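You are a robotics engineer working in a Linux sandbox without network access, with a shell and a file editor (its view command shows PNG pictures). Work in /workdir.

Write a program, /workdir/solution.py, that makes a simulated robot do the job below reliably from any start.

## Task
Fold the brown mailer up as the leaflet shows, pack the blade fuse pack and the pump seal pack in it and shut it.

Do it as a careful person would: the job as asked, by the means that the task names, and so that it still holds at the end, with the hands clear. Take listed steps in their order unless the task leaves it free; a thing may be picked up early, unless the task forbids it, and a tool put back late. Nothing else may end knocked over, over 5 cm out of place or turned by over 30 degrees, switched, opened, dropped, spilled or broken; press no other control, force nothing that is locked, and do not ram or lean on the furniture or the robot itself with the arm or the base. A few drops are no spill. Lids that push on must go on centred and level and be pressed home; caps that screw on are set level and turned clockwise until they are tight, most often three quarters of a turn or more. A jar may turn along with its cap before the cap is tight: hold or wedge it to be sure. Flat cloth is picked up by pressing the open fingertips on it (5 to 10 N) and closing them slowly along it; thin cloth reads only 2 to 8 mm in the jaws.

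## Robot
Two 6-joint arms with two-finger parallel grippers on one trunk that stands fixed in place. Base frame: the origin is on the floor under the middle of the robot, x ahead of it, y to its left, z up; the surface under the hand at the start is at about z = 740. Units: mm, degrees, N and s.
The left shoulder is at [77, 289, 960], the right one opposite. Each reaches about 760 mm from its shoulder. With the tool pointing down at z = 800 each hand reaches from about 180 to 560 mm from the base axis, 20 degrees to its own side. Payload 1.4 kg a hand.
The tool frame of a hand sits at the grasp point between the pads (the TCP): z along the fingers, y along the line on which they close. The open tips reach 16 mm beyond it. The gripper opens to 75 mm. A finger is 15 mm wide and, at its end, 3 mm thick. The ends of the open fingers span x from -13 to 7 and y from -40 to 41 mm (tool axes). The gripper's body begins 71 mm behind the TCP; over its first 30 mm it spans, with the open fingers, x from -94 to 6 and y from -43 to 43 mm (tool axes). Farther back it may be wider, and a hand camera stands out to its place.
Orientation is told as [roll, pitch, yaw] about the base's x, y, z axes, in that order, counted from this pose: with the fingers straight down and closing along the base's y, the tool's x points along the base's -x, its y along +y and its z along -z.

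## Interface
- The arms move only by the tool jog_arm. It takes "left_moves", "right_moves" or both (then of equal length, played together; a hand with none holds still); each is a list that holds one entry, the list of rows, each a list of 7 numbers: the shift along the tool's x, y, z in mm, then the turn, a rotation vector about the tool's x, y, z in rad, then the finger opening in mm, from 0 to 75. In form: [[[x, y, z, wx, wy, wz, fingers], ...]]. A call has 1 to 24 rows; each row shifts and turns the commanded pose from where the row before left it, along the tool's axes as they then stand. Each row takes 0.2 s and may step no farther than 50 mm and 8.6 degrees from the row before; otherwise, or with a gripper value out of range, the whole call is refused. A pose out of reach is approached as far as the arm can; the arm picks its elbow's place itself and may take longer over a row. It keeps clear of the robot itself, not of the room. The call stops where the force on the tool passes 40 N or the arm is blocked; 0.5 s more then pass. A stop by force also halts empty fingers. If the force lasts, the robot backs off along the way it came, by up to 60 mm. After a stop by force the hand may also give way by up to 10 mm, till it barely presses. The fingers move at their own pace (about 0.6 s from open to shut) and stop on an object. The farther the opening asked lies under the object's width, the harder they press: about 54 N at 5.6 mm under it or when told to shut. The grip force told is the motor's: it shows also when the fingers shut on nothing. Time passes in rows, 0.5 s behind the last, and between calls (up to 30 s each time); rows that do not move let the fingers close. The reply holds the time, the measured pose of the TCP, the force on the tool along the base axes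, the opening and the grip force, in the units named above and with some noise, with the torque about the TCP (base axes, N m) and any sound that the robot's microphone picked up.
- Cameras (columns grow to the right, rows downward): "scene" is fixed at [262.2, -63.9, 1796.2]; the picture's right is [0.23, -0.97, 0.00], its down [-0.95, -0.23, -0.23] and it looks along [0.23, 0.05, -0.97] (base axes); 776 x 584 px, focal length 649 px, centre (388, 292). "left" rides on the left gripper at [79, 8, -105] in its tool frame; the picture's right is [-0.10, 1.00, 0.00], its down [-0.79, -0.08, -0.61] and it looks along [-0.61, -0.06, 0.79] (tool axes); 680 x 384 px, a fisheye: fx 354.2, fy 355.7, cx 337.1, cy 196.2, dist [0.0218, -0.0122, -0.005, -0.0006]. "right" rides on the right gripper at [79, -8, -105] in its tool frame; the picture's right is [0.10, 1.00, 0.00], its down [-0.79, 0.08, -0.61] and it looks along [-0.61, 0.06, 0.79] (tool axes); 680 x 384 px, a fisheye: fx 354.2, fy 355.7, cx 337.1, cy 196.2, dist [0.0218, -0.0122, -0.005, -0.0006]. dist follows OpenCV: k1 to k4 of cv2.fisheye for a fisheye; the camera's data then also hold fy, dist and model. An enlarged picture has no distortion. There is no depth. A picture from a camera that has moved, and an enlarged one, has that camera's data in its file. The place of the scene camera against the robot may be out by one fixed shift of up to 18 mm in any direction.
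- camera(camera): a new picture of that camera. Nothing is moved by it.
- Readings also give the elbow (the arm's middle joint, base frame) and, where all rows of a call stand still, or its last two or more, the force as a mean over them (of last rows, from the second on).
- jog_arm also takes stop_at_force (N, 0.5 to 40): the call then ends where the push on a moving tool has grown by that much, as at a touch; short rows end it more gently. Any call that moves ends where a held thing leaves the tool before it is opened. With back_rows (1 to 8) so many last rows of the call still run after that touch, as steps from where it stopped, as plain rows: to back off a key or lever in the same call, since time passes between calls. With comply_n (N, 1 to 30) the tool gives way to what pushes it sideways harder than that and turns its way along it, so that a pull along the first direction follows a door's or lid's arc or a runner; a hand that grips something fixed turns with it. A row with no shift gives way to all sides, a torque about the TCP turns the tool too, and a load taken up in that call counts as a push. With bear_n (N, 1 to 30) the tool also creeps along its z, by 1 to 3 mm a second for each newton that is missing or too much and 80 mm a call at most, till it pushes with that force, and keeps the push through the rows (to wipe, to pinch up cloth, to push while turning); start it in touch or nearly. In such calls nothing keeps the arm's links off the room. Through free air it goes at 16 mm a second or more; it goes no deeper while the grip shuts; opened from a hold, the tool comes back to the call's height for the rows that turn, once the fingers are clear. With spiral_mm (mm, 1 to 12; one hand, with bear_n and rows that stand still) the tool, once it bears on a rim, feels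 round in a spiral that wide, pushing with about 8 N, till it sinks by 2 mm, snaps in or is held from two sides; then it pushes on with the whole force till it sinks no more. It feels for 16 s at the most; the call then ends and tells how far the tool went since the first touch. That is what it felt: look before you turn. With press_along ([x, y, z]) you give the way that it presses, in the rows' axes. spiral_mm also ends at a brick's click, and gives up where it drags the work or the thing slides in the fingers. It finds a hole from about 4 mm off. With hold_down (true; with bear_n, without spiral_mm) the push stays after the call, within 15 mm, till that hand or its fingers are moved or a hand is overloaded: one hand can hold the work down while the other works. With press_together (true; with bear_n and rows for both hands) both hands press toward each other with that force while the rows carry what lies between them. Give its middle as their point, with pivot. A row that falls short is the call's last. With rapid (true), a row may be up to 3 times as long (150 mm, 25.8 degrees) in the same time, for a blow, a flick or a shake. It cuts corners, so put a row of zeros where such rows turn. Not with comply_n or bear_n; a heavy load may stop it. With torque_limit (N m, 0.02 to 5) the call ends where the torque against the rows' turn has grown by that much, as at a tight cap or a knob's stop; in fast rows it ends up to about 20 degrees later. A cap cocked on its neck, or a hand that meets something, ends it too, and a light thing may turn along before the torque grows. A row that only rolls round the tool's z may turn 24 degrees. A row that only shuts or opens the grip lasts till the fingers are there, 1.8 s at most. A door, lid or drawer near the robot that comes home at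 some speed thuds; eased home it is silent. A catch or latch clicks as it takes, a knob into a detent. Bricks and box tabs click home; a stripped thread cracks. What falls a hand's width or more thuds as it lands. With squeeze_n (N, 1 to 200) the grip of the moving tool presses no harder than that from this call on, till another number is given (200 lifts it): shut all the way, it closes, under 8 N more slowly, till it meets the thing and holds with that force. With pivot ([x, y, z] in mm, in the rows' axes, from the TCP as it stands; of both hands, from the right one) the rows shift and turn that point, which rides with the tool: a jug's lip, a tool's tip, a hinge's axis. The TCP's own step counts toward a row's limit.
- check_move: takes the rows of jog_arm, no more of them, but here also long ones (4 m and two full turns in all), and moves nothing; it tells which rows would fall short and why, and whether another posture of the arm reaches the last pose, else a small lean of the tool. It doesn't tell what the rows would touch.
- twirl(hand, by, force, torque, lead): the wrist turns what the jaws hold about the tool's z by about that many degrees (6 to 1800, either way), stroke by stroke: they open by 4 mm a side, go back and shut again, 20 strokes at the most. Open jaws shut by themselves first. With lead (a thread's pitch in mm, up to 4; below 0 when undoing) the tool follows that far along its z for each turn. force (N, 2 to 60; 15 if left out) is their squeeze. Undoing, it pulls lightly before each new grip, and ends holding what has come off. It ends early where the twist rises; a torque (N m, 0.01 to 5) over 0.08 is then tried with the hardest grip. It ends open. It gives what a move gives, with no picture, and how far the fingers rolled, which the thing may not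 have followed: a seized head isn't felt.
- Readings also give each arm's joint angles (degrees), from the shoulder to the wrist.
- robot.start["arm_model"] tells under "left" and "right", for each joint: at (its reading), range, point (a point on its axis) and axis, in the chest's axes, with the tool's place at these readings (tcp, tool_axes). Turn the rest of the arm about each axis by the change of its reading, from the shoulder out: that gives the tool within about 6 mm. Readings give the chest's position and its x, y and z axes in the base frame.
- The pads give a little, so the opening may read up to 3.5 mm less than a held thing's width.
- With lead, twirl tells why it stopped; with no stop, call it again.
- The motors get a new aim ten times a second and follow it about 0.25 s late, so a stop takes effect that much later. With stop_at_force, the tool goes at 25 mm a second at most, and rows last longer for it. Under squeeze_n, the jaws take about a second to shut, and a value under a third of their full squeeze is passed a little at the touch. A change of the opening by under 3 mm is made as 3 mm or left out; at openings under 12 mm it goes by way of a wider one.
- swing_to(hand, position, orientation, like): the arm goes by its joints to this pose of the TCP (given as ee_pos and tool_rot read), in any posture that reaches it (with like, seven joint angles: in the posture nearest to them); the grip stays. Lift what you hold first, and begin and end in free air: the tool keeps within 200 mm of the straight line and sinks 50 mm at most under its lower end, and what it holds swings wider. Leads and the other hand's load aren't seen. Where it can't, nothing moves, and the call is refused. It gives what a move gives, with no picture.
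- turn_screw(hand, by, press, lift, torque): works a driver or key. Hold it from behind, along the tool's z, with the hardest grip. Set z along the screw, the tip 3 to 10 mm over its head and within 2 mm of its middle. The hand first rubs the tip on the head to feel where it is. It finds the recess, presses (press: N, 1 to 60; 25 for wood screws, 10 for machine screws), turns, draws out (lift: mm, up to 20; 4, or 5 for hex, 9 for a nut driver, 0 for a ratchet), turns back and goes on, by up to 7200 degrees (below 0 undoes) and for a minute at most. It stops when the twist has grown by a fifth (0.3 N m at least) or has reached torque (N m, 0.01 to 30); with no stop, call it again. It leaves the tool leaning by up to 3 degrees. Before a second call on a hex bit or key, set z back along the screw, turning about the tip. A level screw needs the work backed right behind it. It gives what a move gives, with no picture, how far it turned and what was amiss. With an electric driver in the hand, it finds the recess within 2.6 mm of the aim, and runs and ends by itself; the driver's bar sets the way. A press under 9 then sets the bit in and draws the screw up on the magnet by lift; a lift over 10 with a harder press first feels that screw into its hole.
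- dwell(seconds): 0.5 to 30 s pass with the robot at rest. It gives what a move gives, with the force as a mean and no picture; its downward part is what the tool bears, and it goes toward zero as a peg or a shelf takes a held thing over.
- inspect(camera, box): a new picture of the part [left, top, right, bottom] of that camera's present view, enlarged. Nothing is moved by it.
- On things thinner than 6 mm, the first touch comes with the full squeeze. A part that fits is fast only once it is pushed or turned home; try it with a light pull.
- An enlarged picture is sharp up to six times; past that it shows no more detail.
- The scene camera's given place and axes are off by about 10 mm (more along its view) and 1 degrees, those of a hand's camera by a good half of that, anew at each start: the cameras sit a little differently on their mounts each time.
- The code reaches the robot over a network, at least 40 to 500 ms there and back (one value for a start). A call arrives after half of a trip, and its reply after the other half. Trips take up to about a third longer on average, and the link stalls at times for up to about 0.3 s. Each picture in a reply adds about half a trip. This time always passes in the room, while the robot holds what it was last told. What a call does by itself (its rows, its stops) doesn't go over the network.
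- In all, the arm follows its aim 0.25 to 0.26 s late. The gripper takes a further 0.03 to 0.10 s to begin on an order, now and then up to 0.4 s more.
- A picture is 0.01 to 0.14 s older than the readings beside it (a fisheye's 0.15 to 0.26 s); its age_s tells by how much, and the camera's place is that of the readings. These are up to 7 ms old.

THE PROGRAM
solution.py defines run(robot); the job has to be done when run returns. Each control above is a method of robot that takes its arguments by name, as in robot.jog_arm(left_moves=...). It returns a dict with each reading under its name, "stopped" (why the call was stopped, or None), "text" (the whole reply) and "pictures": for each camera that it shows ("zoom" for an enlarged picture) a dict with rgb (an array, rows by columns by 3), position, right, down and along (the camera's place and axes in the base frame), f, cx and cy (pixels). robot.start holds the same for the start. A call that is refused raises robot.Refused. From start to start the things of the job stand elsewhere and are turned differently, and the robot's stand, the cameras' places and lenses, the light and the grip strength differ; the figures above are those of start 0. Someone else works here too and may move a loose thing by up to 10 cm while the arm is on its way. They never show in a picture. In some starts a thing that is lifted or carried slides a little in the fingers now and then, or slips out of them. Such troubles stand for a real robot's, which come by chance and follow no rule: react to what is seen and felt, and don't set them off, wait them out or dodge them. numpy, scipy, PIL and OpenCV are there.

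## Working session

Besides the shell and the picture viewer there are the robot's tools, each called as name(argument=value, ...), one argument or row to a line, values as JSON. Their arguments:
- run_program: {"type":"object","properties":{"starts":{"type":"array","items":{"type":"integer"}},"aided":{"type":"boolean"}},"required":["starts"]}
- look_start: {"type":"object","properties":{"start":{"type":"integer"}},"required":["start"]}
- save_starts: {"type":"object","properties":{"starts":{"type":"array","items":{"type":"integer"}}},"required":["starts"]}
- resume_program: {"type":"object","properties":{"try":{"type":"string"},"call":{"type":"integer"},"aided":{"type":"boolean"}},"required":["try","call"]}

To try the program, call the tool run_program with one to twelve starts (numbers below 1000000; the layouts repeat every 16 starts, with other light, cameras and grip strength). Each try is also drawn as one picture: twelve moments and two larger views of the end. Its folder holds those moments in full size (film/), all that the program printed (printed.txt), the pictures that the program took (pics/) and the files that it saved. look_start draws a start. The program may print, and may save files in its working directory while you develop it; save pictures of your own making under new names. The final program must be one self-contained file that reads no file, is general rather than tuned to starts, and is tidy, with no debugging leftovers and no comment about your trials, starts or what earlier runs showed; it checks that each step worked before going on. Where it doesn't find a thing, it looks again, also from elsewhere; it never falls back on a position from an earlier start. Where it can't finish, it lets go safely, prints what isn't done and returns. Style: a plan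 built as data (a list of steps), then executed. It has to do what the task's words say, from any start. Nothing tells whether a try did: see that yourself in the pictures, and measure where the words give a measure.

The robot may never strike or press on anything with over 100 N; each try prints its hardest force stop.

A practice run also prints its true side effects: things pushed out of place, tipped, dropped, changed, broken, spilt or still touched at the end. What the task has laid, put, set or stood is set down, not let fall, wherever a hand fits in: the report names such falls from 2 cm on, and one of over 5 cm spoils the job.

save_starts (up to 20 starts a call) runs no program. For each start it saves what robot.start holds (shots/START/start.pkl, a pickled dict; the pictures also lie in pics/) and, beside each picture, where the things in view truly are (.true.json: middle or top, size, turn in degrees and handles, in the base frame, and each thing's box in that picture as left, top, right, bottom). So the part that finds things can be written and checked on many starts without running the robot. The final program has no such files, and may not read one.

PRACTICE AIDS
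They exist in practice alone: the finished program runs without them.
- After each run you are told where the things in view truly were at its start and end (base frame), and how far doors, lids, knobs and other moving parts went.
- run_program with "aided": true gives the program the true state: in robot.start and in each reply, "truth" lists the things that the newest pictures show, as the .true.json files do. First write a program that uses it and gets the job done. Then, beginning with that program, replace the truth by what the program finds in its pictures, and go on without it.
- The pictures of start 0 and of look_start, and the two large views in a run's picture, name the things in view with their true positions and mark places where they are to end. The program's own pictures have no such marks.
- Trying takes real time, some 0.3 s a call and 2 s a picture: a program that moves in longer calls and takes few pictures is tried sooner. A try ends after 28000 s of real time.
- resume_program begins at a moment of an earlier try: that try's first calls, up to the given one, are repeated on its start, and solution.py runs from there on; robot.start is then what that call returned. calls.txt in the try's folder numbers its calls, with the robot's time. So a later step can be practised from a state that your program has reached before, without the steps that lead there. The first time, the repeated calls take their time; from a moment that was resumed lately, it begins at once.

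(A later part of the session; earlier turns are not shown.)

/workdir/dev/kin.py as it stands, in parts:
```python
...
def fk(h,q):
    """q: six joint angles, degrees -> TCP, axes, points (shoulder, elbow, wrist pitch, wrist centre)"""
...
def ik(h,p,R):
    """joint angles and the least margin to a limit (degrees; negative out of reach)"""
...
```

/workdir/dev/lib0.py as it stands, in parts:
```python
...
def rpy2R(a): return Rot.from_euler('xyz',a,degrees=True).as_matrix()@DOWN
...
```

```bash
cd /workdir; cat > /tmp/t.py <<'E'
exec(open('dev/lib0.py').read());exec(open('dev/kin.py').read())
np.set_printoptions(precision=2)
def jac(h,q):
    p,R,_=fk(h,q);J=np.zeros((6,6))
    for i in range(6):
        d=np.array(q,float);d[i]+=0.01;p2,R2,_=fk(h,d);J[:3,i]=(p2-p)/1000;J[3:,i]=Rot.from_matrix(R2@R.T).as_rotvec()
    return J/np.radians(0.01)
for run in ('009_start12','009_start7'):
  log,T=pickle.load(open(f'runs/{run}/id.pkl','rb'))
  for h in('left','right'):
    L=[l for l in log if l['h']==h];E=[];Tq=[];D=[];tag=[];pq=None
    for l in L:
        qc,_=ik(h,*l['cmd']);q=np.delete(l['r'][h+'_joint angles'],2)
        E.append(qc-q);Tq.append(jac(h,q).T@np.r_[l['r'][h+'_contact_force'],l['r'][h+'_wrist_torque']]);D.append(qc-pq if pq is not None else qc*0);pq=qc;tag.append(l['tag'])
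    E,Tq,D,tag=map(np.array,(E,Tq,D,tag))
    print(run,h)
    for j in range(6):
        s=''
        for t in('big','small'):
            for sg in(1,-1):
                m=(tag==t)&(D[:,j]*sg>1.6); s+=f' {t}{sg:+d}: n{m.sum():2d} e{np.median(E[m,j]):5.2f}±{E[m,j].std():.2f} T{np.median(Tq[m,j]):5.2f}' if m.sum() else ' -'
        m=tag=='dwell';k=np.polyfit(np.radians(E[m,j]),Tq[m,j],1)
        print(j,s,'kp',k, 'dw',np.abs(E[m,j]).mean().round(2),np.abs(E[np.roll(m,-1),j]).mean().round(2))
print(np.c_[D,E,Tq][:16])
E
python3 /tmp/t.py 2>&1 | grep -v Warn
```

```text
009_start12 left
0  big+1: n 3 e 0.23±0.20 T 0.05 big-1: n 5 e-0.38±0.10 T 0.76 small+1: n 8 e 0.43±0.04 T-0.31 small-1: n 4 e-0.42±0.09 T 0.53 kp [-39.46  -0.07] dw 0.36 0.35
1  big+1: n 6 e 1.40±0.17 T 0.21 big-1: n 4 e-1.32±0.19 T 0.52 small+1: n 4 e 1.31±0.33 T 0.56 small-1: n 9 e-1.51±0.42 T-0.02 kp [-1.54  0.12] dw 1.15 1.16
2  big+1: n 3 e 0.54±0.24 T-0.58 big-1: n 7 e-1.22±0.17 T 1.36 small+1: n11 e 0.55±0.19 T-1.06 small-1: n 5 e-1.14±0.36 T 1.10 kp [-73.23  -0.44] dw 0.67 0.72
3  big+1: n 6 e 2.13±0.60 T 1.09 big-1: n 5 e-1.60±1.14 T-0.30 small+1: n 7 e 1.18±0.26 T 0.25 small-1: n 6 e-0.86±0.17 T-0.81 kp [31.69 -0.38] dw 0.68 0.85
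4  big+1: n 6 e 1.41±0.89 T 0.11 big-1: n 5 e-1.36±0.95 T-0.29 small+1: n 1 e 0.81±0.00 T 0.12 small-1: n 3 e-0.73±0.17 T-0.21 kp [-1.62  0.04] dw 0.51 0.57
5  big+1: n 5 e 1.60±0.24 T-0.21 big-1: n 6 e-1.61±0.51 T 0.02 small+1: n 7 e 0.54±0.10 T 0.02 small-1: n 5 e-0.68±0.17 T 0.07 kp [-1.72  0.04] dw 0.43 0.53
009_start12 right
0  big+1: n 4 e 0.26±0.04 T-0.15 big-1: n 4 e-0.21±0.36 T 0.10 small+1: n 5 e 0.41±0.03 T-0.25 small-1: n 5 e-0.31±0.05 T 0.66 kp [-40.61   0.03] dw 0.27 0.3
1  big+1: n 6 e 1.12±0.55 T 0.16 big-1: n 5 e-1.23±0.60 T 0.07 small+1: n 9 e 1.00±0.23 T 0.02 small-1: n10 e-1.36±0.19 T-0.11 kp [-2.28 -0.25] dw 1.11 1.15
2  big+1: n 5 e 0.62±0.48 T-0.89 big-1: n 6 e-0.85±0.53 T 1.46 small+1: n12 e 0.65±0.20 T-1.11 small-1: n 7 e-1.03±0.12 T 1.11 kp [-58.68  -0.36] dw 0.63 0.67
3  big+1: n 6 e 0.88±1.10 T 1.01 big-1: n 5 e-0.92±0.65 T-0.21 small+1: n 5 e 0.93±0.16 T 0.76 small-1: n11 e-0.79±0.24 T-0.58 kp [ 4.22 -0.37] dw 0.6 0.74
4  big+1: n 7 e 1.15±0.28 T-0.08 big-1: n 4 e-0.87±0.53 T-0.10 - - kp [-0.84 -0.04] dw 0.56 0.57
5  big+1: n 5 e 1.98±0.28 T 0.07 big-1: n 6 e-1.96±0.25 T 0.02 small+1: n 5 e 0.73±0.11 T 0.03 small-1: n 4 e-0.68±0.24 T 0.05 kp [1.28 0.04] dw 0.42 0.47
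009_start7 left
0  big+1: n 4 e 0.07±0.14 T 0.22 big-1: n 4 e-0.14±0.19 T 0.26 small+1: n 6 e 0.26±0.10 T-0.14 small-1: n 5 e-0.29±0.08 T 0.33 kp [1.67 0.09] dw 0.25 0.27
1  big+1: n 6 e 1.34±0.30 T 0.29 big-1: n 5 e-1.43±0.38 T 0.35 small+1: n 2 e 1.38±0.36 T 0.37 small-1: n 9 e-1.32±0.43 T-0.03 kp [6.35 0.37] dw 1.09 1.11
2  big+1: n 3 e 0.48±0.45 T-1.41 big-1: n 5 e-1.40±0.29 T 1.66 small+1: n11 e 0.55±0.21 T-1.02 small-1: n 4 e-1.08±0.24 T 0.86 kp [-82.82  -0.46] dw 0.65 0.72
3  big+1: n 6 e 1.63±0.72 T 0.63 big-1: n 5 e-1.30±0.64 T-0.76 small+1: n 6 e 1.11±0.27 T 0.10 small-1: n 7 e-0.87±0.17 T-0.66 kp [26.06 -0.32] dw 0.8 0.95
4  big+1: n 6 e 0.97±0.73 T-0.05 big-1: n 5 e-1.78±1.30 T-0.27 small+1: n 1 e 0.58±0.00 T-0.07 small-1: n 2 e-0.56±0.03 T-0.04 kp [-9.97 -0.  ] dw 0.49 0.55
5  big+1: n 5 e 1.29±0.54 T-0.07 big-1: n 6 e-1.87±0.50 T-0.03 small+1: n 6 e 0.47±0.07 T-0.03 small-1: n 4 e-0.79±0.04 T 0.02 kp [-4.27 -0.01] dw 0.46 0.51
009_start7 right
0  big+1: n 4 e 0.28±0.18 T-0.16 big-1: n 4 e-0.02±0.28 T-0.13 small+1: n 5 e 0.48±0.12 T-0.26 small-1: n 5 e-0.07±0.09 T 0.42 kp [-37.2    0.01] dw 0.19 0.22
1  big+1: n 6 e 1.18±0.66 T 0.37 big-1: n 5 e-1.43±0.48 T 0.22 small+1: n 9 e 1.07±0.32 T 0.29 small-1: n10 e-1.64±0.29 T-0.14 kp [-4.14 -0.21] dw 1.32 1.35
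2  big+1: n 5 e 1.09±0.77 T-0.81 big-1: n 5 e-0.75±0.18 T 1.46 small+1: n12 e 1.00±0.33 T-1.34 small-1: n 9 e-0.81±0.26 T 1.43 kp [-65.65   0.01] dw 0.92 0.95
3  big+1: n 5 e 1.08±0.65 T 0.96 big-1: n 5 e-1.44±0.87 T-0.24 small+1: n 5 e 0.67±0.21 T 1.30 small-1: n11 e-1.38±0.37 T-0.68 kp [20.6  -0.23] dw 0.87 1.02
4  big+1: n 7 e 1.09±0.25 T-0.08 big-1: n 4 e-0.78±0.52 T 0.00 - - kp [-4.33  0.04] dw 0.51 0.53
5  big+1: n 5 e 2.46±0.16 T-0.01 big-1: n 6 e-1.97±0.32 T 0.01 small+1: n 5 e 1.08±0.15 T 0.02 small-1: n 3 e-0.48±0.14 T 0.11 kp [1.2  0.03] dw 0.48 0.58
[[  0.     0.     0.     0.     0.    -0.     0.27   0.59  -0.05   0.84  -1.5   -0.54   0.78   0.97   1.9    1.46  -0.02   0.17]
 [ -1.9   -0.1   -1.66   3.16   0.    -2.36  -0.24   0.49  -0.81   0.8   -1.    -0.7    0.54   0.09   0.72   0.73  -0.09   0.11]
 [  0.3   -2.53   4.76  -2.45  -0.     0.37  -0.03  -1.84   0.65  -0.75  -0.91  -0.33  -1.12  -0.41  -1.74  -1.57   0.31  -0.17]
 [  0.     0.     0.     0.     0.     0.    -0.03  -1.84   0.65  -0.45  -0.91  -0.33  -0.75  -0.4   -1.53  -1.35   0.21  -0.06]
 [  6.82  -7.75  25.79 -53.31  32.21 122.33   0.28  -0.59  -0.76   0.04   1.61   2.6   -0.34   0.52   0.65   0.34   0.11  -0.09]
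 [ -1.75   2.31  -2.12  -0.08  -1.    -1.45  -0.07   1.32  -0.98   0.06  -0.19  -0.25   0.42   0.19   1.43   0.92  -0.25  -0.13]
 [ -0.43  -3.07   2.99   0.1   -0.24  -0.35  -0.2   -1.65   0.92   0.16  -0.43  -0.4   -0.79  -0.16  -1.28  -0.87   0.39   0.23]
 [  0.     0.     0.     0.     0.     0.    -0.2   -1.55   0.82   0.16  -0.43  -0.3   -0.16   0.37  -1.03  -0.77   0.29   0.19]
 [  6.88  -7.28  -0.27  35.02  10.42 -61.7    0.08  -1.72   0.64   1.08   1.09  -1.8    0.02  -0.55  -1.83  -1.44  -0.05   0.18]
 [ -0.36   2.65  -6.49   3.8   -0.04  -0.35   0.03   0.83  -1.05   0.98   0.35  -0.55   0.28   0.67   1.8    1.3   -0.15  -0.05]
 [  2.1   -4.23   6.06  -1.64   0.26   2.09   0.33  -1.4    0.51  -0.66   0.5    0.94  -0.26  -0.24  -1.67  -1.4    0.07   0.08]
 [  0.     0.     0.     0.     0.     0.     0.33  -1.4    0.51  -0.56   0.4    0.84  -0.02  -0.3   -1.46  -1.16  -0.03   0.06]
 [ -4.53   3.8   -8.54  11.72 -34.75 -80.29  -0.1    1.11  -0.73   1.26  -1.35  -2.35   0.8    0.64   1.88   1.4   -0.16   0.23]
 [ -0.06  -4.1    4.97  -0.84   0.    -0.07  -0.16  -1.4    0.55  -0.27  -0.95  -0.82  -0.5   -0.58  -1.98  -1.52   0.07  -0.18]
 [ -0.1    2.     1.35  -3.29   0.    -0.12  -0.16   0.5    0.69  -0.66  -0.85  -0.64  -0.18  -0.78  -0.79  -0.21  -0.03   0.08]
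 [  0.     0.     0.     0.     0.     0.    -0.06   0.5    0.59  -0.66  -0.75  -0.34   0.21  -0.26  -0.36  -0.13  -0.1    0.04]]
```

```bash
cd /workdir
cat > dev/model.py <<'E'
import cv2
TH=2.7
def mirror(P): return [(-u,v) for u,v in P[::-1]]
def both(P): return P+mirror(P)
EAR=[(95,59.6),(143.5,59.6),(147.6,63.8),(147.6,101.3),(122.8,115.5),(95,117.4)]
WING=[(86.8,121.8),(96.2,123),(104,126.2),(113.2,132.5),(123,142.2),(132.4,154.2),(140.8,168),(140.8,202.8),(86.8,222.4)]
flip=lambda P:[(u,-v) for u,v in P[::-1]]
# name: parent, point on the crease, crease axis, outline
PANELS={'base':(None,None,None,both([(98.3,-56.5),(98.3,56.5)])),
 'F':('base',(0,-56.5),(-1,0),both([(0,-108.7),(5.7,-110.2),(9.5,-114.2),(11.5,-119.5),(95.8,-119.5),(95.8,-56.5)])[:-1]),
 'B':('base',(0,56.5),(1,0),both([(95.8,56.5),(95.8,120.0)])),
 'lid':('B',(0,119.6),(1,0),both([(87.8,119.6),(87.8,229.2)])),
 'tuck':('lid',(0,229.2),(1,0),both([(82.2,229.2),(82.2,263.6),(80.8,270.5),(75.5,278.4),(68.5,282.9),(61.5,284.4)]))}
for S,s in(('R',1),('L',-1)):
    m=(lambda P:P) if s>0 else mirror
    PANELS['eF'+S]=('F',(95*s,0),(0,-s),m(flip(EAR)))
    PANELS['eB'+S]=('B',(95*s,0),(0,-s),m(EAR))
    PANELS['w'+S]=('lid',(86.8*s,0),(0,-s),m(WING))
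    PANELS['o'+S]=('base',(98.3*s,0),(0,-s),m([(98.3,-56.7),(104.5,-58.2),(162.3,-58.2),(162.3,58.2),(104.5,58.2),(98.3,56.7)]))
    PANELS['t'+S]=('o'+S,(161.3*s,0),(0,-s),m([(161.3,-54),(168.1,-54),(168.1,54),(161.3,54)]))
    PANELS['i'+S]=('t'+S,(168.1*s,0),(0,-s),m([(168.1,-53.8),(229.7,-50.8),(229.7,-41),(232.6,-38.4),(232.6,-20.8),(229.7,-18),(229.7,18),(232.6,20.8),(232.6,38.4),(229.7,41),(229.7,50.8),(168.1,53.8)]))
def panel_frames(ang):
    T={'base':(np.eye(3),np.zeros(3))}
    for n,(par,pt,ax,_) in PANELS.items():
        if par is None: continue
        R,t=T[par]; Q=Rot.from_rotvec(np.radians(ang.get(n,0))*np.array([*ax,0.])).as_matrix(); c=np.array([*pt,TH/2])
        T[n]=(R@Q,t+R@(c-Q@c))
    return T
def cam_pose(c): return np.array(c['position'],float),np.c_[c['right'],c['down'],c['along']]
def project(c,X):
    """camera-frame points to pixels"""
    x,y,z=X[...,0],X[...,1],X[...,2]
    if c.get('model')=='fisheye':
        r=np.hypot(x,y)+1e-9; t=np.arctan2(r,z); k=c['dist']; t2=np.minimum(t,1.3)**2
        s=t*(1+t2*(k[0]+t2*(k[1]+t2*(k[2]+t2*k[3]))))/r
    else: s=1/np.maximum(z,1e-3)
    return np.stack([c['cx']+c['f']*x*s,c['cy']+c.get('fy',c['f'])*y*s],-1)
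def rays(c,px):
    px=np.asarray(px,float); x=(px[...,0]-c['cx'])/c['f']; y=(px[...,1]-c['cy'])/c.get('fy',c['f'])
    if c.get('model')=='fisheye':
        d=np.hypot(x,y)+1e-9; t=d.copy(); k=c['dist']
        for _ in range(5): t2=t*t; t=d/(1+t2*(k[0]+t2*(k[1]+t2*(k[2]+t2*k[3]))))
        return np.stack([x*np.sin(t)/d,y*np.sin(t)/d,np.cos(t)],-1)
    v=np.stack([x,y,np.ones_like(x)],-1); return v/np.linalg.norm(v,axis=-1,keepdims=True)
E
cat > dev/flatfit.py <<'E'
from scipy.optimize import least_squares
def flat_outline():
    pts=[];nrm=[]
    polys={n:np.float32(p[3]) for n,p in PANELS.items()}
    for n,P in polys.items():
        for a,b in zip(P,np.roll(P,-1,0)):
            L=np.linalg.norm(b-a)
            if L<4: continue
            d=(b-a)/L;o=np.array([d[1],-d[0]]);k=int(np.ceil(L/5))
            for t in (np.arange(k)+.5)/k:
                p=a+(b-a)*t
                if all(cv2.pointPolygonTest(Q,tuple(map(float,p+o*e)),False)<0 for Q in polys.values() for e in(2,5,9)): pts.append([*p,TH]);nrm.append([*o,0])
    return np.array(pts),np.array(nrm)
OP,ON=flat_outline()
def fit_flat(c,p,R,dbg=None):
    """p,R: camera pose in the mailer frame"""
    im=cv2.GaussianBlur(c['rgb'].astype('f'),(0,0),0.7); br=im[...,0]-im[...,2]; lum=im.mean(2); ch=br/(lum+20)
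    for rng in(45,30,18,10,6,4,3):
        x=project(c,(OP-p)@R);n=project(c,(OP+ON-p)@R)-x;n/=np.linalg.norm(n,axis=1,keepdims=True)
        t=project(c,(OP+np.cross([0,0,1],ON)-p)@R)-x;t/=np.linalg.norm(t,axis=1,keepdims=True);m=np.c_[t[:,1],-t[:,0]];n=m*np.sign((m*n).sum(1))[:,None]
        s=np.arange(-rng-5,rng+5.1,.5);X=(x[:,None]+s[:,None]*n[:,None]).astype('f')
        B=cv2.remap(br,X[...,0],X[...,1],1,borderValue=np.nan);Lm=cv2.remap(lum,X[...,0],X[...,1],1)
        G=(B[:,8:-12]-B[:,12:-8])*(Lm[:,20:]>70)*(Lm[:,:-20]>70);G=np.nan_to_num(G);k=np.argmax(G*(1-0.3*np.abs(s[10:-10])/rng),1);ok=(G[np.arange(len(k)),k]>10)&(k>0)&(k<G.shape[1]-1)
        i=np.where(ok)[0];k=k[i];a,b,d=G[i,k-1],G[i,k],G[i,k+1];off=s[10:-10][k]+.25*np.clip((a-d)/(a-2*b+d-1e-6),-1,1)
        tg=x[i]+n[i]*off[:,None]
        def res(z): return np.r_[((project(c,(OP[i]-p-z[:3])@(Rot.from_rotvec(z[3:]/150).as_matrix()@R))-tg)*n[i]).sum(1),z*0.01*rng]
        z=least_squares(res,np.zeros(6),loss='cauchy',f_scale=rng/5).x;r=res(z)[:-6];p=p+z[:3];R=Rot.from_rotvec(z[3:]/150).as_matrix()@R
    if dbg is not None:
        o=c['rgb'][...,::-1].copy()
        for a in project(c,(OP-p)@R): cv2.circle(o,tuple(map(int,np.round(a))),1,(0,0,255),-1)
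        dbg.append(o)
    return p,R,(np.abs(r)<1).sum(),np.median(np.abs(r))
E
cat > /tmp/t.py <<'E'
for f in('lib0','kin','model','flatfit'): exec(open(f'dev/{f}.py').read())
out=[]
for run in ('009_start12','009_start7'):
  log,T=pickle.load(open(f'runs/{run}/id.pkl','rb'));m=T['brown mailer'];O=np.array([*m['centre'][:2],740.]);M=Rot.from_euler('z',m['yaw'],degrees=True).as_matrix();dbg=[]
  for l in log:
    c=l['pic'];h=l['h']
    if c is None: continue
    p,R=cam_pose(c);R=Rot.from_matrix(R).as_matrix();p2,R2,n,e=fit_flat(c,M.T@(p-O),M.T@R,dbg);p2=O+M@p2;R2=M@R2
    tp=np.array(l['r'][h+'_ee_pos']);tR=rpy2R(l['r'][h+'_tool_rot']);tip=tp+16*tR[:,2];tip2=p2+R2@R.T@(tip-p)
    q=np.delete(l['r'][h+'_joint angles'],2)
    print(run[4:],h[0],n,'%.2f'%e,'tip',tip2-tip,'rot',np.degrees(Rot.from_matrix(R2@R.T).as_rotvec()),'q',q.round(),'cam',tR.T@(p-tp))
    out.append(dict(run=run,h=h,n=n,e=e,p=p,R=R,p2=p2,R2=R2,q=q,tp=tp,tR=tR,err=ik(h,*l['cmd'])[0]-q))
pickle.dump(out,open('/tmp/cal.pkl','wb'))
cv2.imwrite('/tmp/a.png',cv2.resize(np.vstack([np.hstack(dbg[i:i+3]) for i in (0,3,12,15)]),None,fx=.75,fy=.75,interpolation=3))
E
python3 /tmp/t.py
```

```text
start12 l 163 0.16 tip [ 7.9  2.3 -0.9] rot [ 0.1 -1.9  1.5] q [ 25.   7. 151. -20.  93. 102.] cam [  80.7    8.1 -105.5]
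start12 l 226 0.17 tip [ 8.4 -0.7 -2.2] rot [-0.  -2.3  1.3] q [ 41.  14. 131.   6. 104.  90.] cam [  80.6    7.5 -105.5]
start12 l 213 0.13 tip [ 7.5 -6.8 -1.3] rot [ 0.1 -1.5  1.6] q [ 31.  16. 135. -15.  75.  50.] cam [  80.2    6.7 -104.8]
start12 l 244 0.22 tip [ 3.1 -8.4 -7.8] rot [ 0.9 -1.7  1.2] q [ 27.  38.  82.  43.  64. -21.] cam [  78.6    6.2 -104.6]
start12 l 272 0.22 tip [ 4.3 -7.2 -6.2] rot [ 0.2 -2.3  1. ] q [ 39.  19. 122.  22. 101. -13.] cam [  78.8    6.7 -105.6]
start12 l 237 0.14 tip [ 8.  -4.6 -1.4] rot [ 0.1 -1.5  1.5] q [ 30.  32. 114. -11.  83.  20.] cam [  79.4    6.1 -105.1]
start12 l 190 0.13 tip [  4.4  -6.6 -12.3] rot [ 1.2 -1.8  1.1] q [30. 43. 95. 27. 60. 61.] cam [  80.4    7.1 -104.7]
start12 l 270 0.16 tip [ 4.8 -8.2 -2.6] rot [ 0.3 -1.4  1.6] q [ 31.  29. 119.  -7.  72. -10.] cam [  78.7    6.6 -104.9]
start12 l 180 0.14 tip [  3.8  -3.6 -14. ] rot [ 1.4 -1.4  0.9] q [17. 52. 74. 49. 55. 48.] cam [  80.3    6.8 -104.5]
start12 l 179 0.20 tip [  5.7   1.6 -14. ] rot [ 1.2 -2.4  0.8] q [33. 53. 64. 69. 82. 86.] cam [  80.9    7.9 -105.3]
start12 l 190 0.14 tip [ 9.3  1.6 -3.1] rot [ 0.3 -1.8  1.7] q [ 25.  22. 134. -11.  87.  79.] cam [  80.7    7.5 -105.3]
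start12 l 176 0.12 tip [ 8.3  0.5 -2.2] rot [ 0.3 -2.   1.1] q [ 25.  18. 120.  13. 102.  59.] cam [  80.4    7.1 -105.6]
start12 r 220 0.21 tip [ -0.7 -10.6   6. ] rot [ 0.5  0.3 -0.9] q [ 10.  44.  84.  53.  54. -23.] cam [  80.    -8.3 -105. ]
start12 r 130 0.18 tip [-9.9  1.2  8.1] rot [ 0.5 -0.5 -0.8] q [ 15.  39. 104.   3.  87.  97.] cam [  78.5   -8.1 -105. ]
start12 r 187 0.11 tip [-5.7 -2.2 10. ] rot [ 0.7 -0.7 -1.4] q [ 24.  30. 102.  43.  95.  38.] cam [  79.    -8.7 -104.6]
start12 r 241 0.18 tip [ 1.5 -9.5  7.1] rot [ 0.3  0.3 -0.9] q [ 20.  28. 101.  48.  61. -42.] cam [  79.9   -7.9 -105.1]
start12 r 181 0.14 tip [-4.9 -4.6 12.1] rot [ 0.6 -0.3 -1.1] q [-10.  33. 111.  33.  55.  41.] cam [  79.    -8.3 -104.9]
start12 r 178 0.12 tip [ -0.7 -11.7   7.8] rot [ 0.5  0.6 -0.5] q [ 32.  15. 144. -17.  73. -67.] cam [  79.8   -7.4 -105.3]
start12 r 222 0.18 tip [ -4.4 -12.4   6.2] rot [ 0.7  0.3 -0.8] q [ 20.  30. 107.  16.  60.   2.] cam [  79.8   -8.1 -105.2]
start12 r 159 0.12 tip [-9.8 -6.7  7. ] rot [ 0.8 -0.1 -1. ] q [ 20.  38. 107.   1.  76.  53.] cam [  79.    -8.3 -105.3]
start12 r 144 0.12 tip [-9.6 -7.1  6.6] rot [ 1.1 -0.1 -0.7] q [21. 42. 88. 14. 82. 34.] cam [  79.3   -8.5 -105.2]
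start12 r 240 0.24 tip [-4.9 -5.3  9.2] rot [ 1.2  0.  -0.7] q [ 21.  28. 112.  12.  97. -51.] cam [  79.9   -7.8 -104.7]
start12 r 180 0.13 tip [-8.5 -0.9 10.4] rot [ 0.5 -0.5 -1. ] q [ 19.  19. 134.   0.  80.  92.] cam [  78.6   -8.4 -104.9]
start12 r 226 0.17 tip [-3.7 -3.  10. ] rot [ 0.8 -0.5 -1.2] q [21. 37. 94. 48. 92. -2.] cam [  79.8   -8.3 -104.5]
start7 l 166 0.16 tip [10.6  3.   7.1] rot [-0.2 -3.7 -2. ] q [ 23.  16. 138. -16.  91.  99.] cam [  78.4    8.2 -105.9]
start7 l 192 0.16 tip [11.8 -4.1  4.2] rot [-1.  -2.9 -2.1] q [ 37.  23. 118.   9. 101.  86.] cam [  78.6    8.5 -105.8]
start7 l 191 0.14 tip [ 11.3 -11.3   9.1] rot [-0.7 -4.  -1.9] q [ 29.  25. 121. -10.  72.  48.] cam [  79.3    8.1 -106.4]
start7 l 231 0.23 tip [  3.7 -20.3  -1.3] rot [-1.6 -3.9 -1.8] q [ 26.  53.  56.  56.  64. -24.] cam [  80.     7.8 -105.6]
start7 l 248 0.21 tip [  6.6 -23.   -4.3] rot [-1.4 -2.7 -2.2] q [ 36.  28. 109.  25.  99. -17.] cam [  80.4    7.8 -105.7]
start7 l 227 0.15 tip [ 11.2 -12.8   9.6] rot [-0.5 -3.7 -2. ] q [28. 41. 99. -4. 81. 18.] cam [  79.5    8.3 -106.2]
start7 l 157 0.17 tip [10.7 -9.4 -8.5] rot [-1.6 -3.9 -1.7] q [28. 54. 74. 38. 60. 58.] cam [  79.7    8.7 -105.7]
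start7 l 260 0.19 tip [  5.7 -19.7   8. ] rot [-0.9 -3.9 -1.9] q [ 29.  38. 104.   1.  71. -13.] cam [  80.     7.9 -106.5]
start7 l 261 0.17 tip [  8.5 -19.6   5.9] rot [-1.  -3.1 -2.1] q [ 38.  35. 105.   2.  94.   2.] cam [  80.2    8.1 -106.3]
start7 l 272 0.14 tip [  5.3 -20.1  12.4] rot [-0.3 -4.2 -1.9] q [ 20.  26. 116.  -6.  68. -15.] cam [  79.6    8.  -106.2]
start7 l 161 0.16 tip [14.7  0.6  5.5] rot [-0.6 -3.7 -1.9] q [ 24.  30. 120.  -5.  86.  76.] cam [  78.7    8.7 -106.1]
start7 l 170 0.13 tip [15.2 -3.6  5.7] rot [-0.6 -3.1 -2.3] q [ 23.  29. 105.  17. 100.  57.] cam [  78.9    9.1 -105.8]
start7 r 227 0.21 tip [-3.  -7.8  9. ] rot [-0.   2.4 -5.2] q [  7.  55.  63.  64.  55. -26.] cam [  79.7   -7.5 -104.3]
start7 r 121 0.18 tip [-3.3 -3.9 11.7] rot [ 3.5  0.5 -4.9] q [12. 47. 90. 10. 85. 95.] cam [  79.7   -8.2 -104.9]
start7 r 193 0.13 tip [-2.5  1.2  9.1] rot [ 1.4 -0.6 -6.5] q [20. 38. 89. 48. 95. 34.] cam [  80.1   -7.1 -104.9]
start7 r 244 0.16 tip [-3.5 -7.5  8.8] rot [-0.2  1.8 -5.5] q [ 15.  37.  87.  55.  61. -46.] cam [  79.    -7.1 -104.5]
start7 r 175 0.12 tip [-0.6 -4.6 13.4] rot [ 1.7  2.2 -5.1] q [-11.  41.  96.  40.  55.  41.] cam [  80.    -7.8 -104.5]
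start7 r 182 0.12 tip [ -6.7 -12.4   6.1] rot [ 2.5  2.2 -4.9] q [ 26.  20. 135. -12.  70. -72.] cam [  78.8   -7.5 -104.5]
start7 r 203 0.15 tip [ -5.3 -10.1   9.8] rot [ 1.7  2.7 -4.8] q [16. 38. 93. 24. 59. -1.] cam [  79.6   -7.  -104.7]
start7 r 150 0.13 tip [-4.9 -6.6 11.4] rot [ 2.9  1.8 -5. ] q [16. 46. 93.  8. 74. 50.] cam [  80.2   -8.  -104.7]
start7 r 139 0.12 tip [-6.  -5.8 10. ] rot [ 3.4  1.4 -4.9] q [17. 51. 72. 23. 80. 32.] cam [  79.9   -7.6 -104.7]
start7 r 237 0.21 tip [-9.9 -4.7  5.9] rot [ 3.4 -0.4 -5.4] q [ 17.  36.  99.  18.  96. -54.] cam [  79.    -7.  -104.9]
start7 r 159 0.14 tip [-1.9 -2.9 13. ] rot [ 2.7  1.  -5.3] q [ 14.  26. 122.   6.  78.  89.] cam [  79.8   -8.5 -104.9]
start7 r 196 0.14 tip [-5.   1.   8.2] rot [ 1.  -0.7 -6.4] q [16. 46. 77. 55. 92. -5.] cam [  79.4   -7.5 -104.7]
```

View /tmp/a.png

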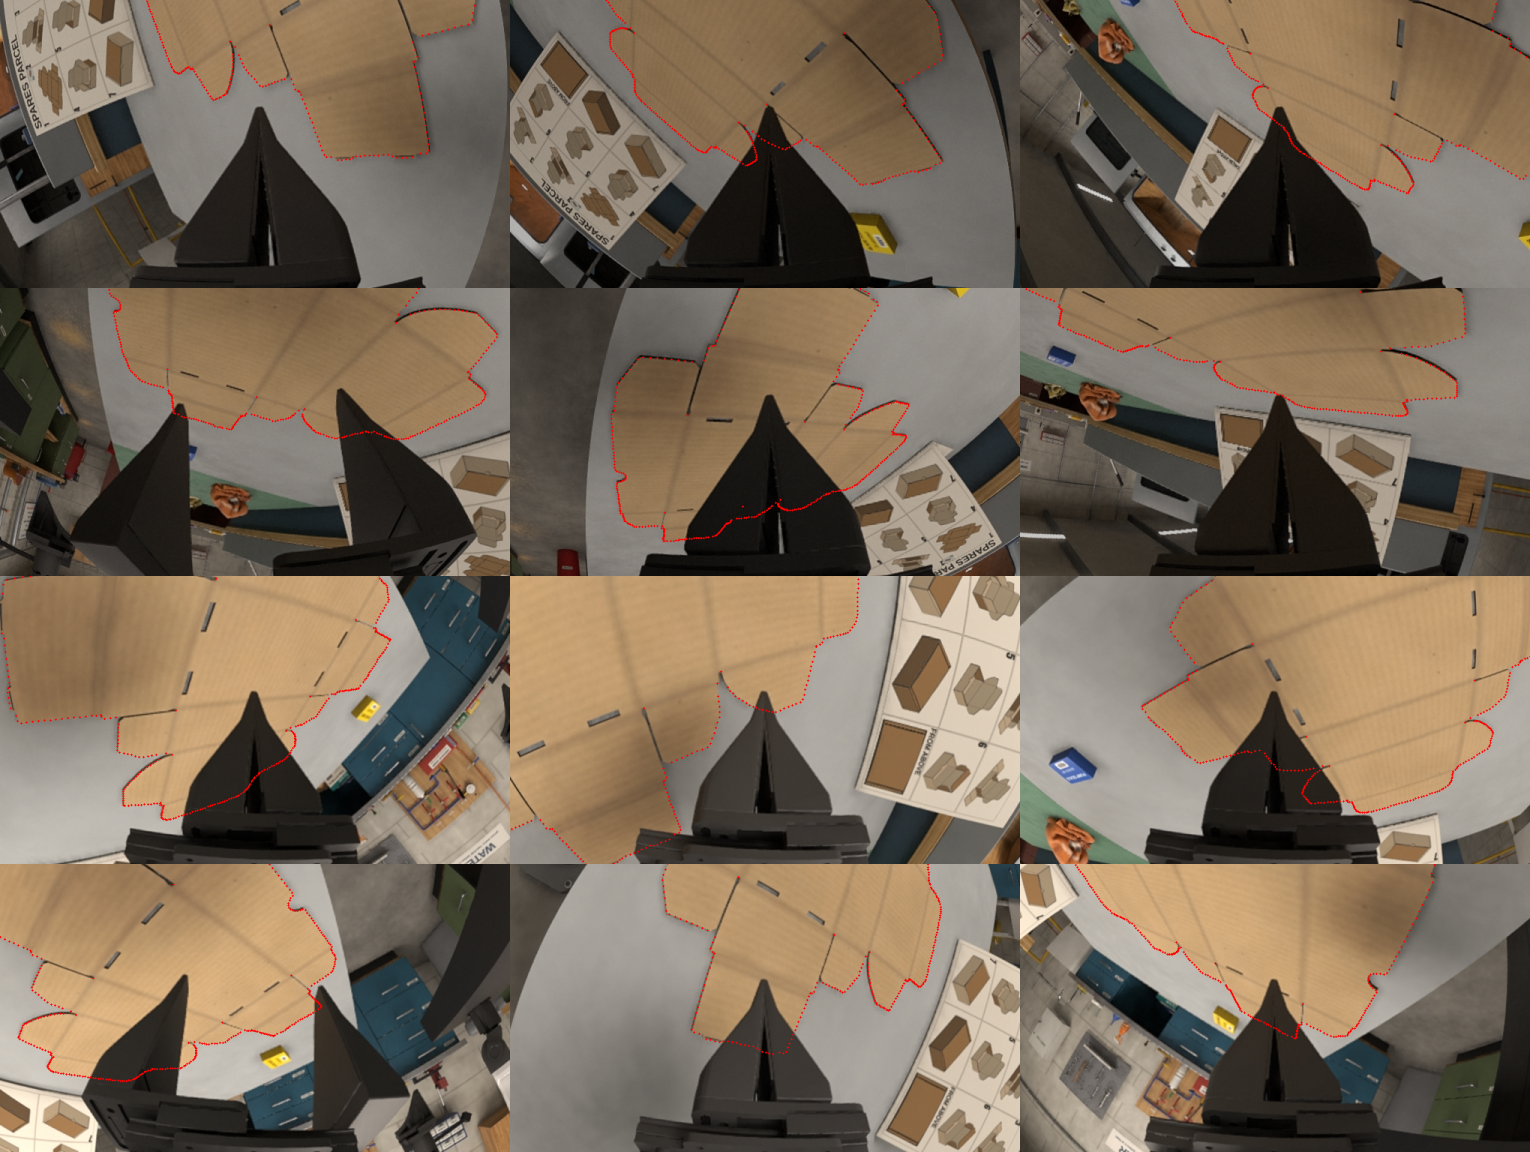

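```bash
cd /workdir; cat > /tmp/t.py <<'E'
for f in('lib0','kin','model','flatfit'): exec(open(f'dev/{f}.py').read())
np.set_printoptions(precision=2)
out=pickle.load(open('/tmp/cal.pkl','rb'))
def axes(h,q):
    p,R,_=fk(h,q);A=[];V=[]
    for i in range(6):
        d=np.array(q,float);d[i]+=0.01;p2,R2,_=fk(h,d);w=Rot.from_matrix(R2@R.T).as_rotvec()/np.radians(.01);A.append(w);V.append((p2-p)/np.radians(.01))
    return np.array(A),np.array(V)
def grav(h,q):
    p,R,(S,E,P,W)=fk(h,q);A,V=axes(h,q);G=p+R@[-44,0,-90]
    ms=[(1.2,(S+E)/2,1),(1.0,(E+P)/2,2),(0.45,P,2),(0.4,W,3),(0.75,G,5)]
    piv=[S,S,E,P,W,W];t=np.zeros(6)
    for m,c,last in ms:
        for j in range(1,last+1): t[j]+=A[j]@np.cross((c-piv[j])/1000,[0,0,-9.81*m])
    return t
for mode in('off','sag','sag+back'):
 print(mode)
 for run in ('009_start12','009_start7'):
  for h in('left','right'):
    L=[o for o in out if o['run']==run and o['h']==h]
    for o in L: o['g']=grav(h,o['q'])
    mp=np.mean([o['tR'].T@(o['p']-o['tp']) for o in L],0);mR=L[0]['tR'].T@L[0]['R']
    def res(z,raw=False):
        r=[]
        for o in L:
            dq=z[:6].copy()
            if 'sag' in mode: dq+=z[15:21]*o['g']
            if 'back' in mode: dq-=z[21:27]*np.tanh(o['err']/.2)
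            p0,R0,_=fk(h,o['q']);p,R,_=fk(h,o['q']+dq);p=p+o['tp']-p0;R=R@R0.T@o['tR']
            cp=p+R@(mp+z[6:9]);cR=R@Rot.from_rotvec(np.radians(z[9:12])).as_matrix()@mR
            Z=Rot.from_euler('z',z[14],degrees=True).as_matrix();c=np.array([450,-60,0])
            tp=c+Z@(o['p2']-c)+[z[12],z[13],0];tR=Z@o['R2'];a=np.array([0,-20,145])
            r.append(np.r_[cp+cR@a-tp-tR@a,np.degrees(Rot.from_matrix(cR@tR.T).as_rotvec())*3])
        if raw: return np.array(r)
        return np.r_[np.ravel(r),z[:6]*.2,z[6:9]*.1,z[9:12],z[12:15]*2,z[15:]*.5]
    z=least_squares(res,np.zeros(27)).x;r=res(z,True)
    print(run[4:],h[0],'rms',r.std(0),'dq',z[:6],'mount',z[6:12]);
    if mode!='off': print('      sag',z[16:21],'back',z[21:])
E
python3 /tmp/t.py
```

```text
off
start12 l rms [0.74 0.97 0.65 0.43 0.23 0.6 ] dq [ 0.93  0.05  0.67 -1.97  2.06  0.88] mount [-4.93 -0.7   6.29  0.23  0.06 -0.01]
start12 r rms [0.56 0.94 0.79 0.48 0.38 0.42] dq [-0.3  -0.14  0.68 -0.76 -0.37  0.81] mount [  4.54  -3.1  -11.76  -0.17  -0.23   0.09]
start7 l rms [1.76 1.67 1.45 0.53 0.31 0.54] dq [ 0.59 -0.7   1.89 -4.25 -0.07 -1.99] mount [-11.51  -5.93   7.03   0.26   0.     0.2 ]
start7 r rms [0.6  1.04 0.73 0.5  0.29 0.35] dq [-0.65 -0.48  1.23 -1.44 -0.75  5.07] mount [  2.55   0.08 -11.2    0.16   0.11   0.2 ]
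sag
start12 l rms [0.66 0.82 0.31 0.35 0.39 0.49] dq [ 0.78 -1.02  1.01 -1.74  1.79  0.67] mount [-4.75 -0.9   8.18  0.2  -0.04 -0.01]
      sag [ 0.08 -0.03  0.09  0.9   0.  ] back [0. 0. 0. 0. 0. 0.]
start12 r rms [0.47 0.94 0.77 0.49 0.27 0.42] dq [-0.3  -0.44  0.43 -0.8  -0.34  0.85] mount [  4.44  -3.19 -11.03  -0.2   -0.21   0.09]
      sag [0.01 0.07 0.25 0.04 0.  ] back [0. 0. 0. 0. 0. 0.]
start7 l rms [1.03 1.46 0.78 0.47 0.73 0.49] dq [ 0.42 -2.76  1.37 -3.66 -0.58 -2.28] mount [-11.76  -5.77  10.52   0.08  -0.21   0.2 ]
      sag [ 0.14  0.2  -0.25  1.24  0.  ] back [0. 0. 0. 0. 0. 0.]
start7 r rms [0.48 1.03 0.7  0.52 0.21 0.35] dq [-0.67 -1.02  1.13 -1.45 -0.76  5.11] mount [  2.4    0.11 -10.51   0.14   0.1    0.2 ]
      sag [0.03 0.06 0.04 0.28 0.  ] back [0. 0. 0. 0. 0. 0.]
sag+back
start12 l rms [0.13 0.32 0.29 0.33 0.31 0.36] dq [ 0.88 -1.35  0.97 -1.8   1.89  0.82] mount [-5.09 -0.88  9.23  0.17 -0.05 -0.02]
      sag [ 0.08  0.03  0.27  0.38 -0.  ] back [ 0.21  0.04 -0.    0.04  0.06  0.05]
start12 r rms [0.28 0.51 0.59 0.47 0.28 0.37] dq [-0.26 -0.24  0.23 -0.86 -0.24  0.94] mount [  4.38  -3.07 -11.38  -0.26  -0.22   0.09]
      sag [-0.    0.11  0.26 -0.11  0.  ] back [ 0.17  0.06 -0.01 -0.02  0.06  0.07]
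start7 l rms [0.98 0.94 0.78 0.46 0.65 0.48] dq [ 0.46 -2.82  1.02 -3.76 -0.49 -2.14] mount [-12.07  -5.7   10.98   0.04  -0.21   0.2 ]
      sag [ 0.13  0.31 -0.19  0.86  0.  ] back [ 0.23 -0.02 -0.01  0.04  0.12  0.15]
start7 r rms [0.38 0.65 0.45 0.45 0.28 0.29] dq [-0.61 -0.88  0.98 -1.53 -0.67  5.12] mount [  2.46   0.14 -10.73   0.14   0.13   0.2 ]
      sag [ 0.02  0.08  0.09 -0.21 -0.  ] back [0.21 0.06 0.01 0.03 0.13 0.07]
```

```bash
cd /workdir
cat > /tmp/t.py <<'E'
for f in('lib0','kin','model','flatfit'): exec(open(f'dev/{f}.py').read())
rows=[]
for run in ('009_start12','009_start7'):
  log,T=pickle.load(open(f'runs/{run}/id.pkl','rb'))
  for h in('left','right'):
    L=[l for l in log if l['pic'] is not None and l['h']==h]
    o=np.max([l['pic']['rgb'] for l in L if l['r'][h+'_finger_gap']>50],0);c=np.max([l['pic']['rgb'] for l in L if l['r'][h+'_finger_gap']<50],0)
    rows.append(cv2.resize(np.minimum(o,c)[110:220,200:490,::-1],None,fx=2.6,fy=2.6,interpolation=2))
    print([l['r'][h+'_finger_gap'] for l in L])
cv2.imwrite('/tmp/a.png',np.vstack([np.hstack(rows[:2]),np.hstack(rows[2:])]))
for s in range(16):
    d=pickle.load(open(f'shots/{s}/start.pkl','rb'));x=[]
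    for h in('left','right'):
        c=d['pictures'][h];p,R=cam_pose(c);tR=rpy2R(d[h+'_tool_rot']);x+=[tR.T@(p-d[h+'_ee_pos']),np.degrees(Rot.from_matrix(tR.T@R).as_rotvec()),round(c['f']),c['rgb'].shape[:2]]
    if s%3==0:print(s,*x,d['pictures']['scene']['rgb'].shape)
E
python3 /tmp/t.py
```

```text
[0.0, 0.0, 0.0, 75.0, 0.0, 0.0, 0.0, 75.0, 0.0, 0.0, 0.0, 75.0]
[0.0, 0.0, 0.0, 75.0, 0.0, 0.0, 0.0, 75.0, 0.0, 0.0, 0.0, 74.5]
[0.0, 0.0, 0.0, 74.9, 0.0, 0.0, 0.0, 74.5, 0.0, 0.0, 0.0, 74.9]
[0.0, 0.0, 0.0, 74.9, 0.0, 0.0, 0.0, 74.9, 0.0, 0.0, 0.0, 74.9]
0 [  80.2    7.4 -105.5] [-28.5 -31.4  91.7] 354 (384, 680) [  80.2   -8.1 -104.5] [-30.6 -27.7  81.1] 354 (384, 680) (584, 776, 3)
3 [  78.9    8.9 -104.3] [-28.5 -31.3  91.8] 354 (384, 680) [  79.7   -7.  -104.9] [-30.6 -27.7  81.1] 354 (384, 680) (584, 776, 3)
6 [  80.1    7.7 -105.3] [-28.4 -31.3  91.7] 354 (384, 680) [  79.6   -8.  -105.1] [-30.5 -27.7  81.1] 354 (384, 680) (584, 776, 3)
9 [  78.1    7.8 -105.4] [-28.5 -31.4  91.8] 354 (384, 680) [  78.2   -7.4 -104.6] [-30.5 -27.7  81.1] 354 (384, 680) (584, 776, 3)
12 [  80.     6.7 -105.3] [-28.3 -31.3  91.8] 354 (384, 680) [  79.6   -8.3 -104.7] [-30.6 -27.6  81.2] 354 (384, 680) (584, 776, 3)
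15 [  77.2    7.9 -104. ] [-28.4 -31.4  91.7] 354 (384, 680) [  78.6   -7.1 -105.1] [-30.5 -27.8  81.1] 354 (384, 680) (584, 776, 3)
```

View /tmp/a.png

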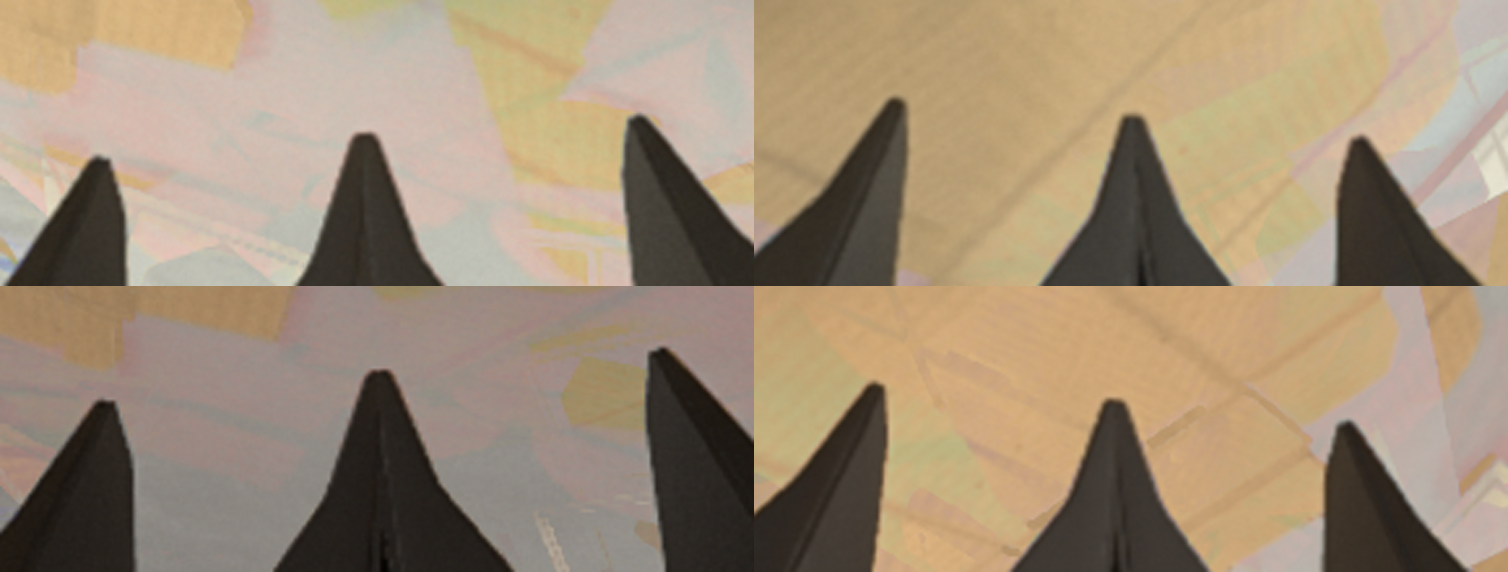

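```bash
cd /workdir; cat >> dev/flatfit.py <<'E'
def finger_tips(imgs,count):
    lum=np.max([i.mean(2) for i in imgs],0)[90:230,170:520].astype('f'); S=4
    lum=cv2.resize(cv2.GaussianBlur(lum,(0,0),0.6),None,fx=S,fy=S,interpolation=cv2.INTER_CUBIC)
    thr,_=cv2.threshold(np.clip(lum,0,255).astype(np.uint8),0,255,cv2.THRESH_OTSU)
    n,lab,st,_=cv2.connectedComponentsWithStats((lum<thr).astype(np.uint8))
    out=[]
    for k in 1+np.argsort(-st[1:,4])[:count]:
        y,x=np.nonzero(lab==k); top=y.min(); m=(y>=top+1*S)&(y<=top+3*S)
        out.append([(x[m].mean()+.5)/S-.5+170,(top+.5)/S-.5+90])
    return np.array(sorted(out))
E
cat > /tmp/t.py <<'E'
for f in('lib0','kin','model','flatfit'): exec(open(f'dev/{f}.py').read())
np.set_printoptions(precision=2)
mounts=iter([[-5.09,-0.88,9.23,0.17,-0.05,-0.02],[4.38,-3.07,-11.38,-0.26,-0.22,0.09],[-12.07,-5.7,10.98,0.04,-0.21,0.2],[2.46,0.14,-10.73,0.14,0.13,0.2]])
for run in ('009_start12','009_start7'):
  log,T=pickle.load(open(f'runs/{run}/id.pkl','rb'))
  for h in('left','right'):
    L=[l for l in log if l['pic'] is not None and l['h']==h];z=np.array(next(mounts))
    o=finger_tips([l['pic']['rgb'] for l in L if l['r'][h+'_finger_gap']>50],2);c=finger_tips([l['pic']['rgb'] for l in L if l['r'][h+'_finger_gap']<50],1)
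    mp=np.mean([rpy2R(l['r'][h+'_tool_rot']).T@(l['pic']['position']-l['r'][h+'_ee_pos']) for l in L],0);mR=Rot.from_rotvec(np.radians(z[3:])).as_matrix()@rpy2R(L[0]['r'][h+'_tool_rot']).T@cam_pose(L[0]['pic'])[1]
    px=np.r_[o,c];P=np.array([[6.5,-38.5,16],[6.5,38.5,16],[6.5,0,16]])
    f=lambda p:(project(L[0]['pic'],(P-p)@mR)-px).ravel();s=least_squares(f,mp)
    print(run,h,px.ravel(),'cam from fingers',s.x,'res',s.fun,'from arm',mp+z[:3],'diff',s.x-mp-z[:3])
E
python3 /tmp/t.py
```

```text
009_start12 left [237.61 169.88 445.37 153.88 339.92 160.88] cam from fingers [ 74.13   5.74 -91.89] res [-0.01  0.39 -0.07 -0.49  0.09  0.12] from arm [ 74.88   6.16 -95.88] diff [-0.75 -0.42  3.99]
009_start12 right [253.88 147.12 432.74 162.12 345.19 153.62] cam from fingers [  82.75  -11.49 -111.39] res [ 0.02  0.19  0.07 -0.38 -0.07  0.18] from arm [  83.75  -11.25 -116.37] diff [-1.01 -0.24  4.98]
009_start7 left [239.6  153.62 453.97 133.38 345.66 141.88] cam from fingers [ 66.8    3.12 -91.74] res [-0.15 -1.09  0.02  0.97  0.06  0.1 ] from arm [ 67.37   2.57 -95.03] diff [-0.57  0.55  3.29]
009_start7 right [245.8  146.88 427.63 161.62 338.02 153.12] cam from fingers [  81.01   -7.2  -110.1 ] res [ 0.04 -0.31  0.01  0.09 -0.06  0.22] from arm [  82.05   -7.41 -115.41] diff [-1.05  0.21  5.31]
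```

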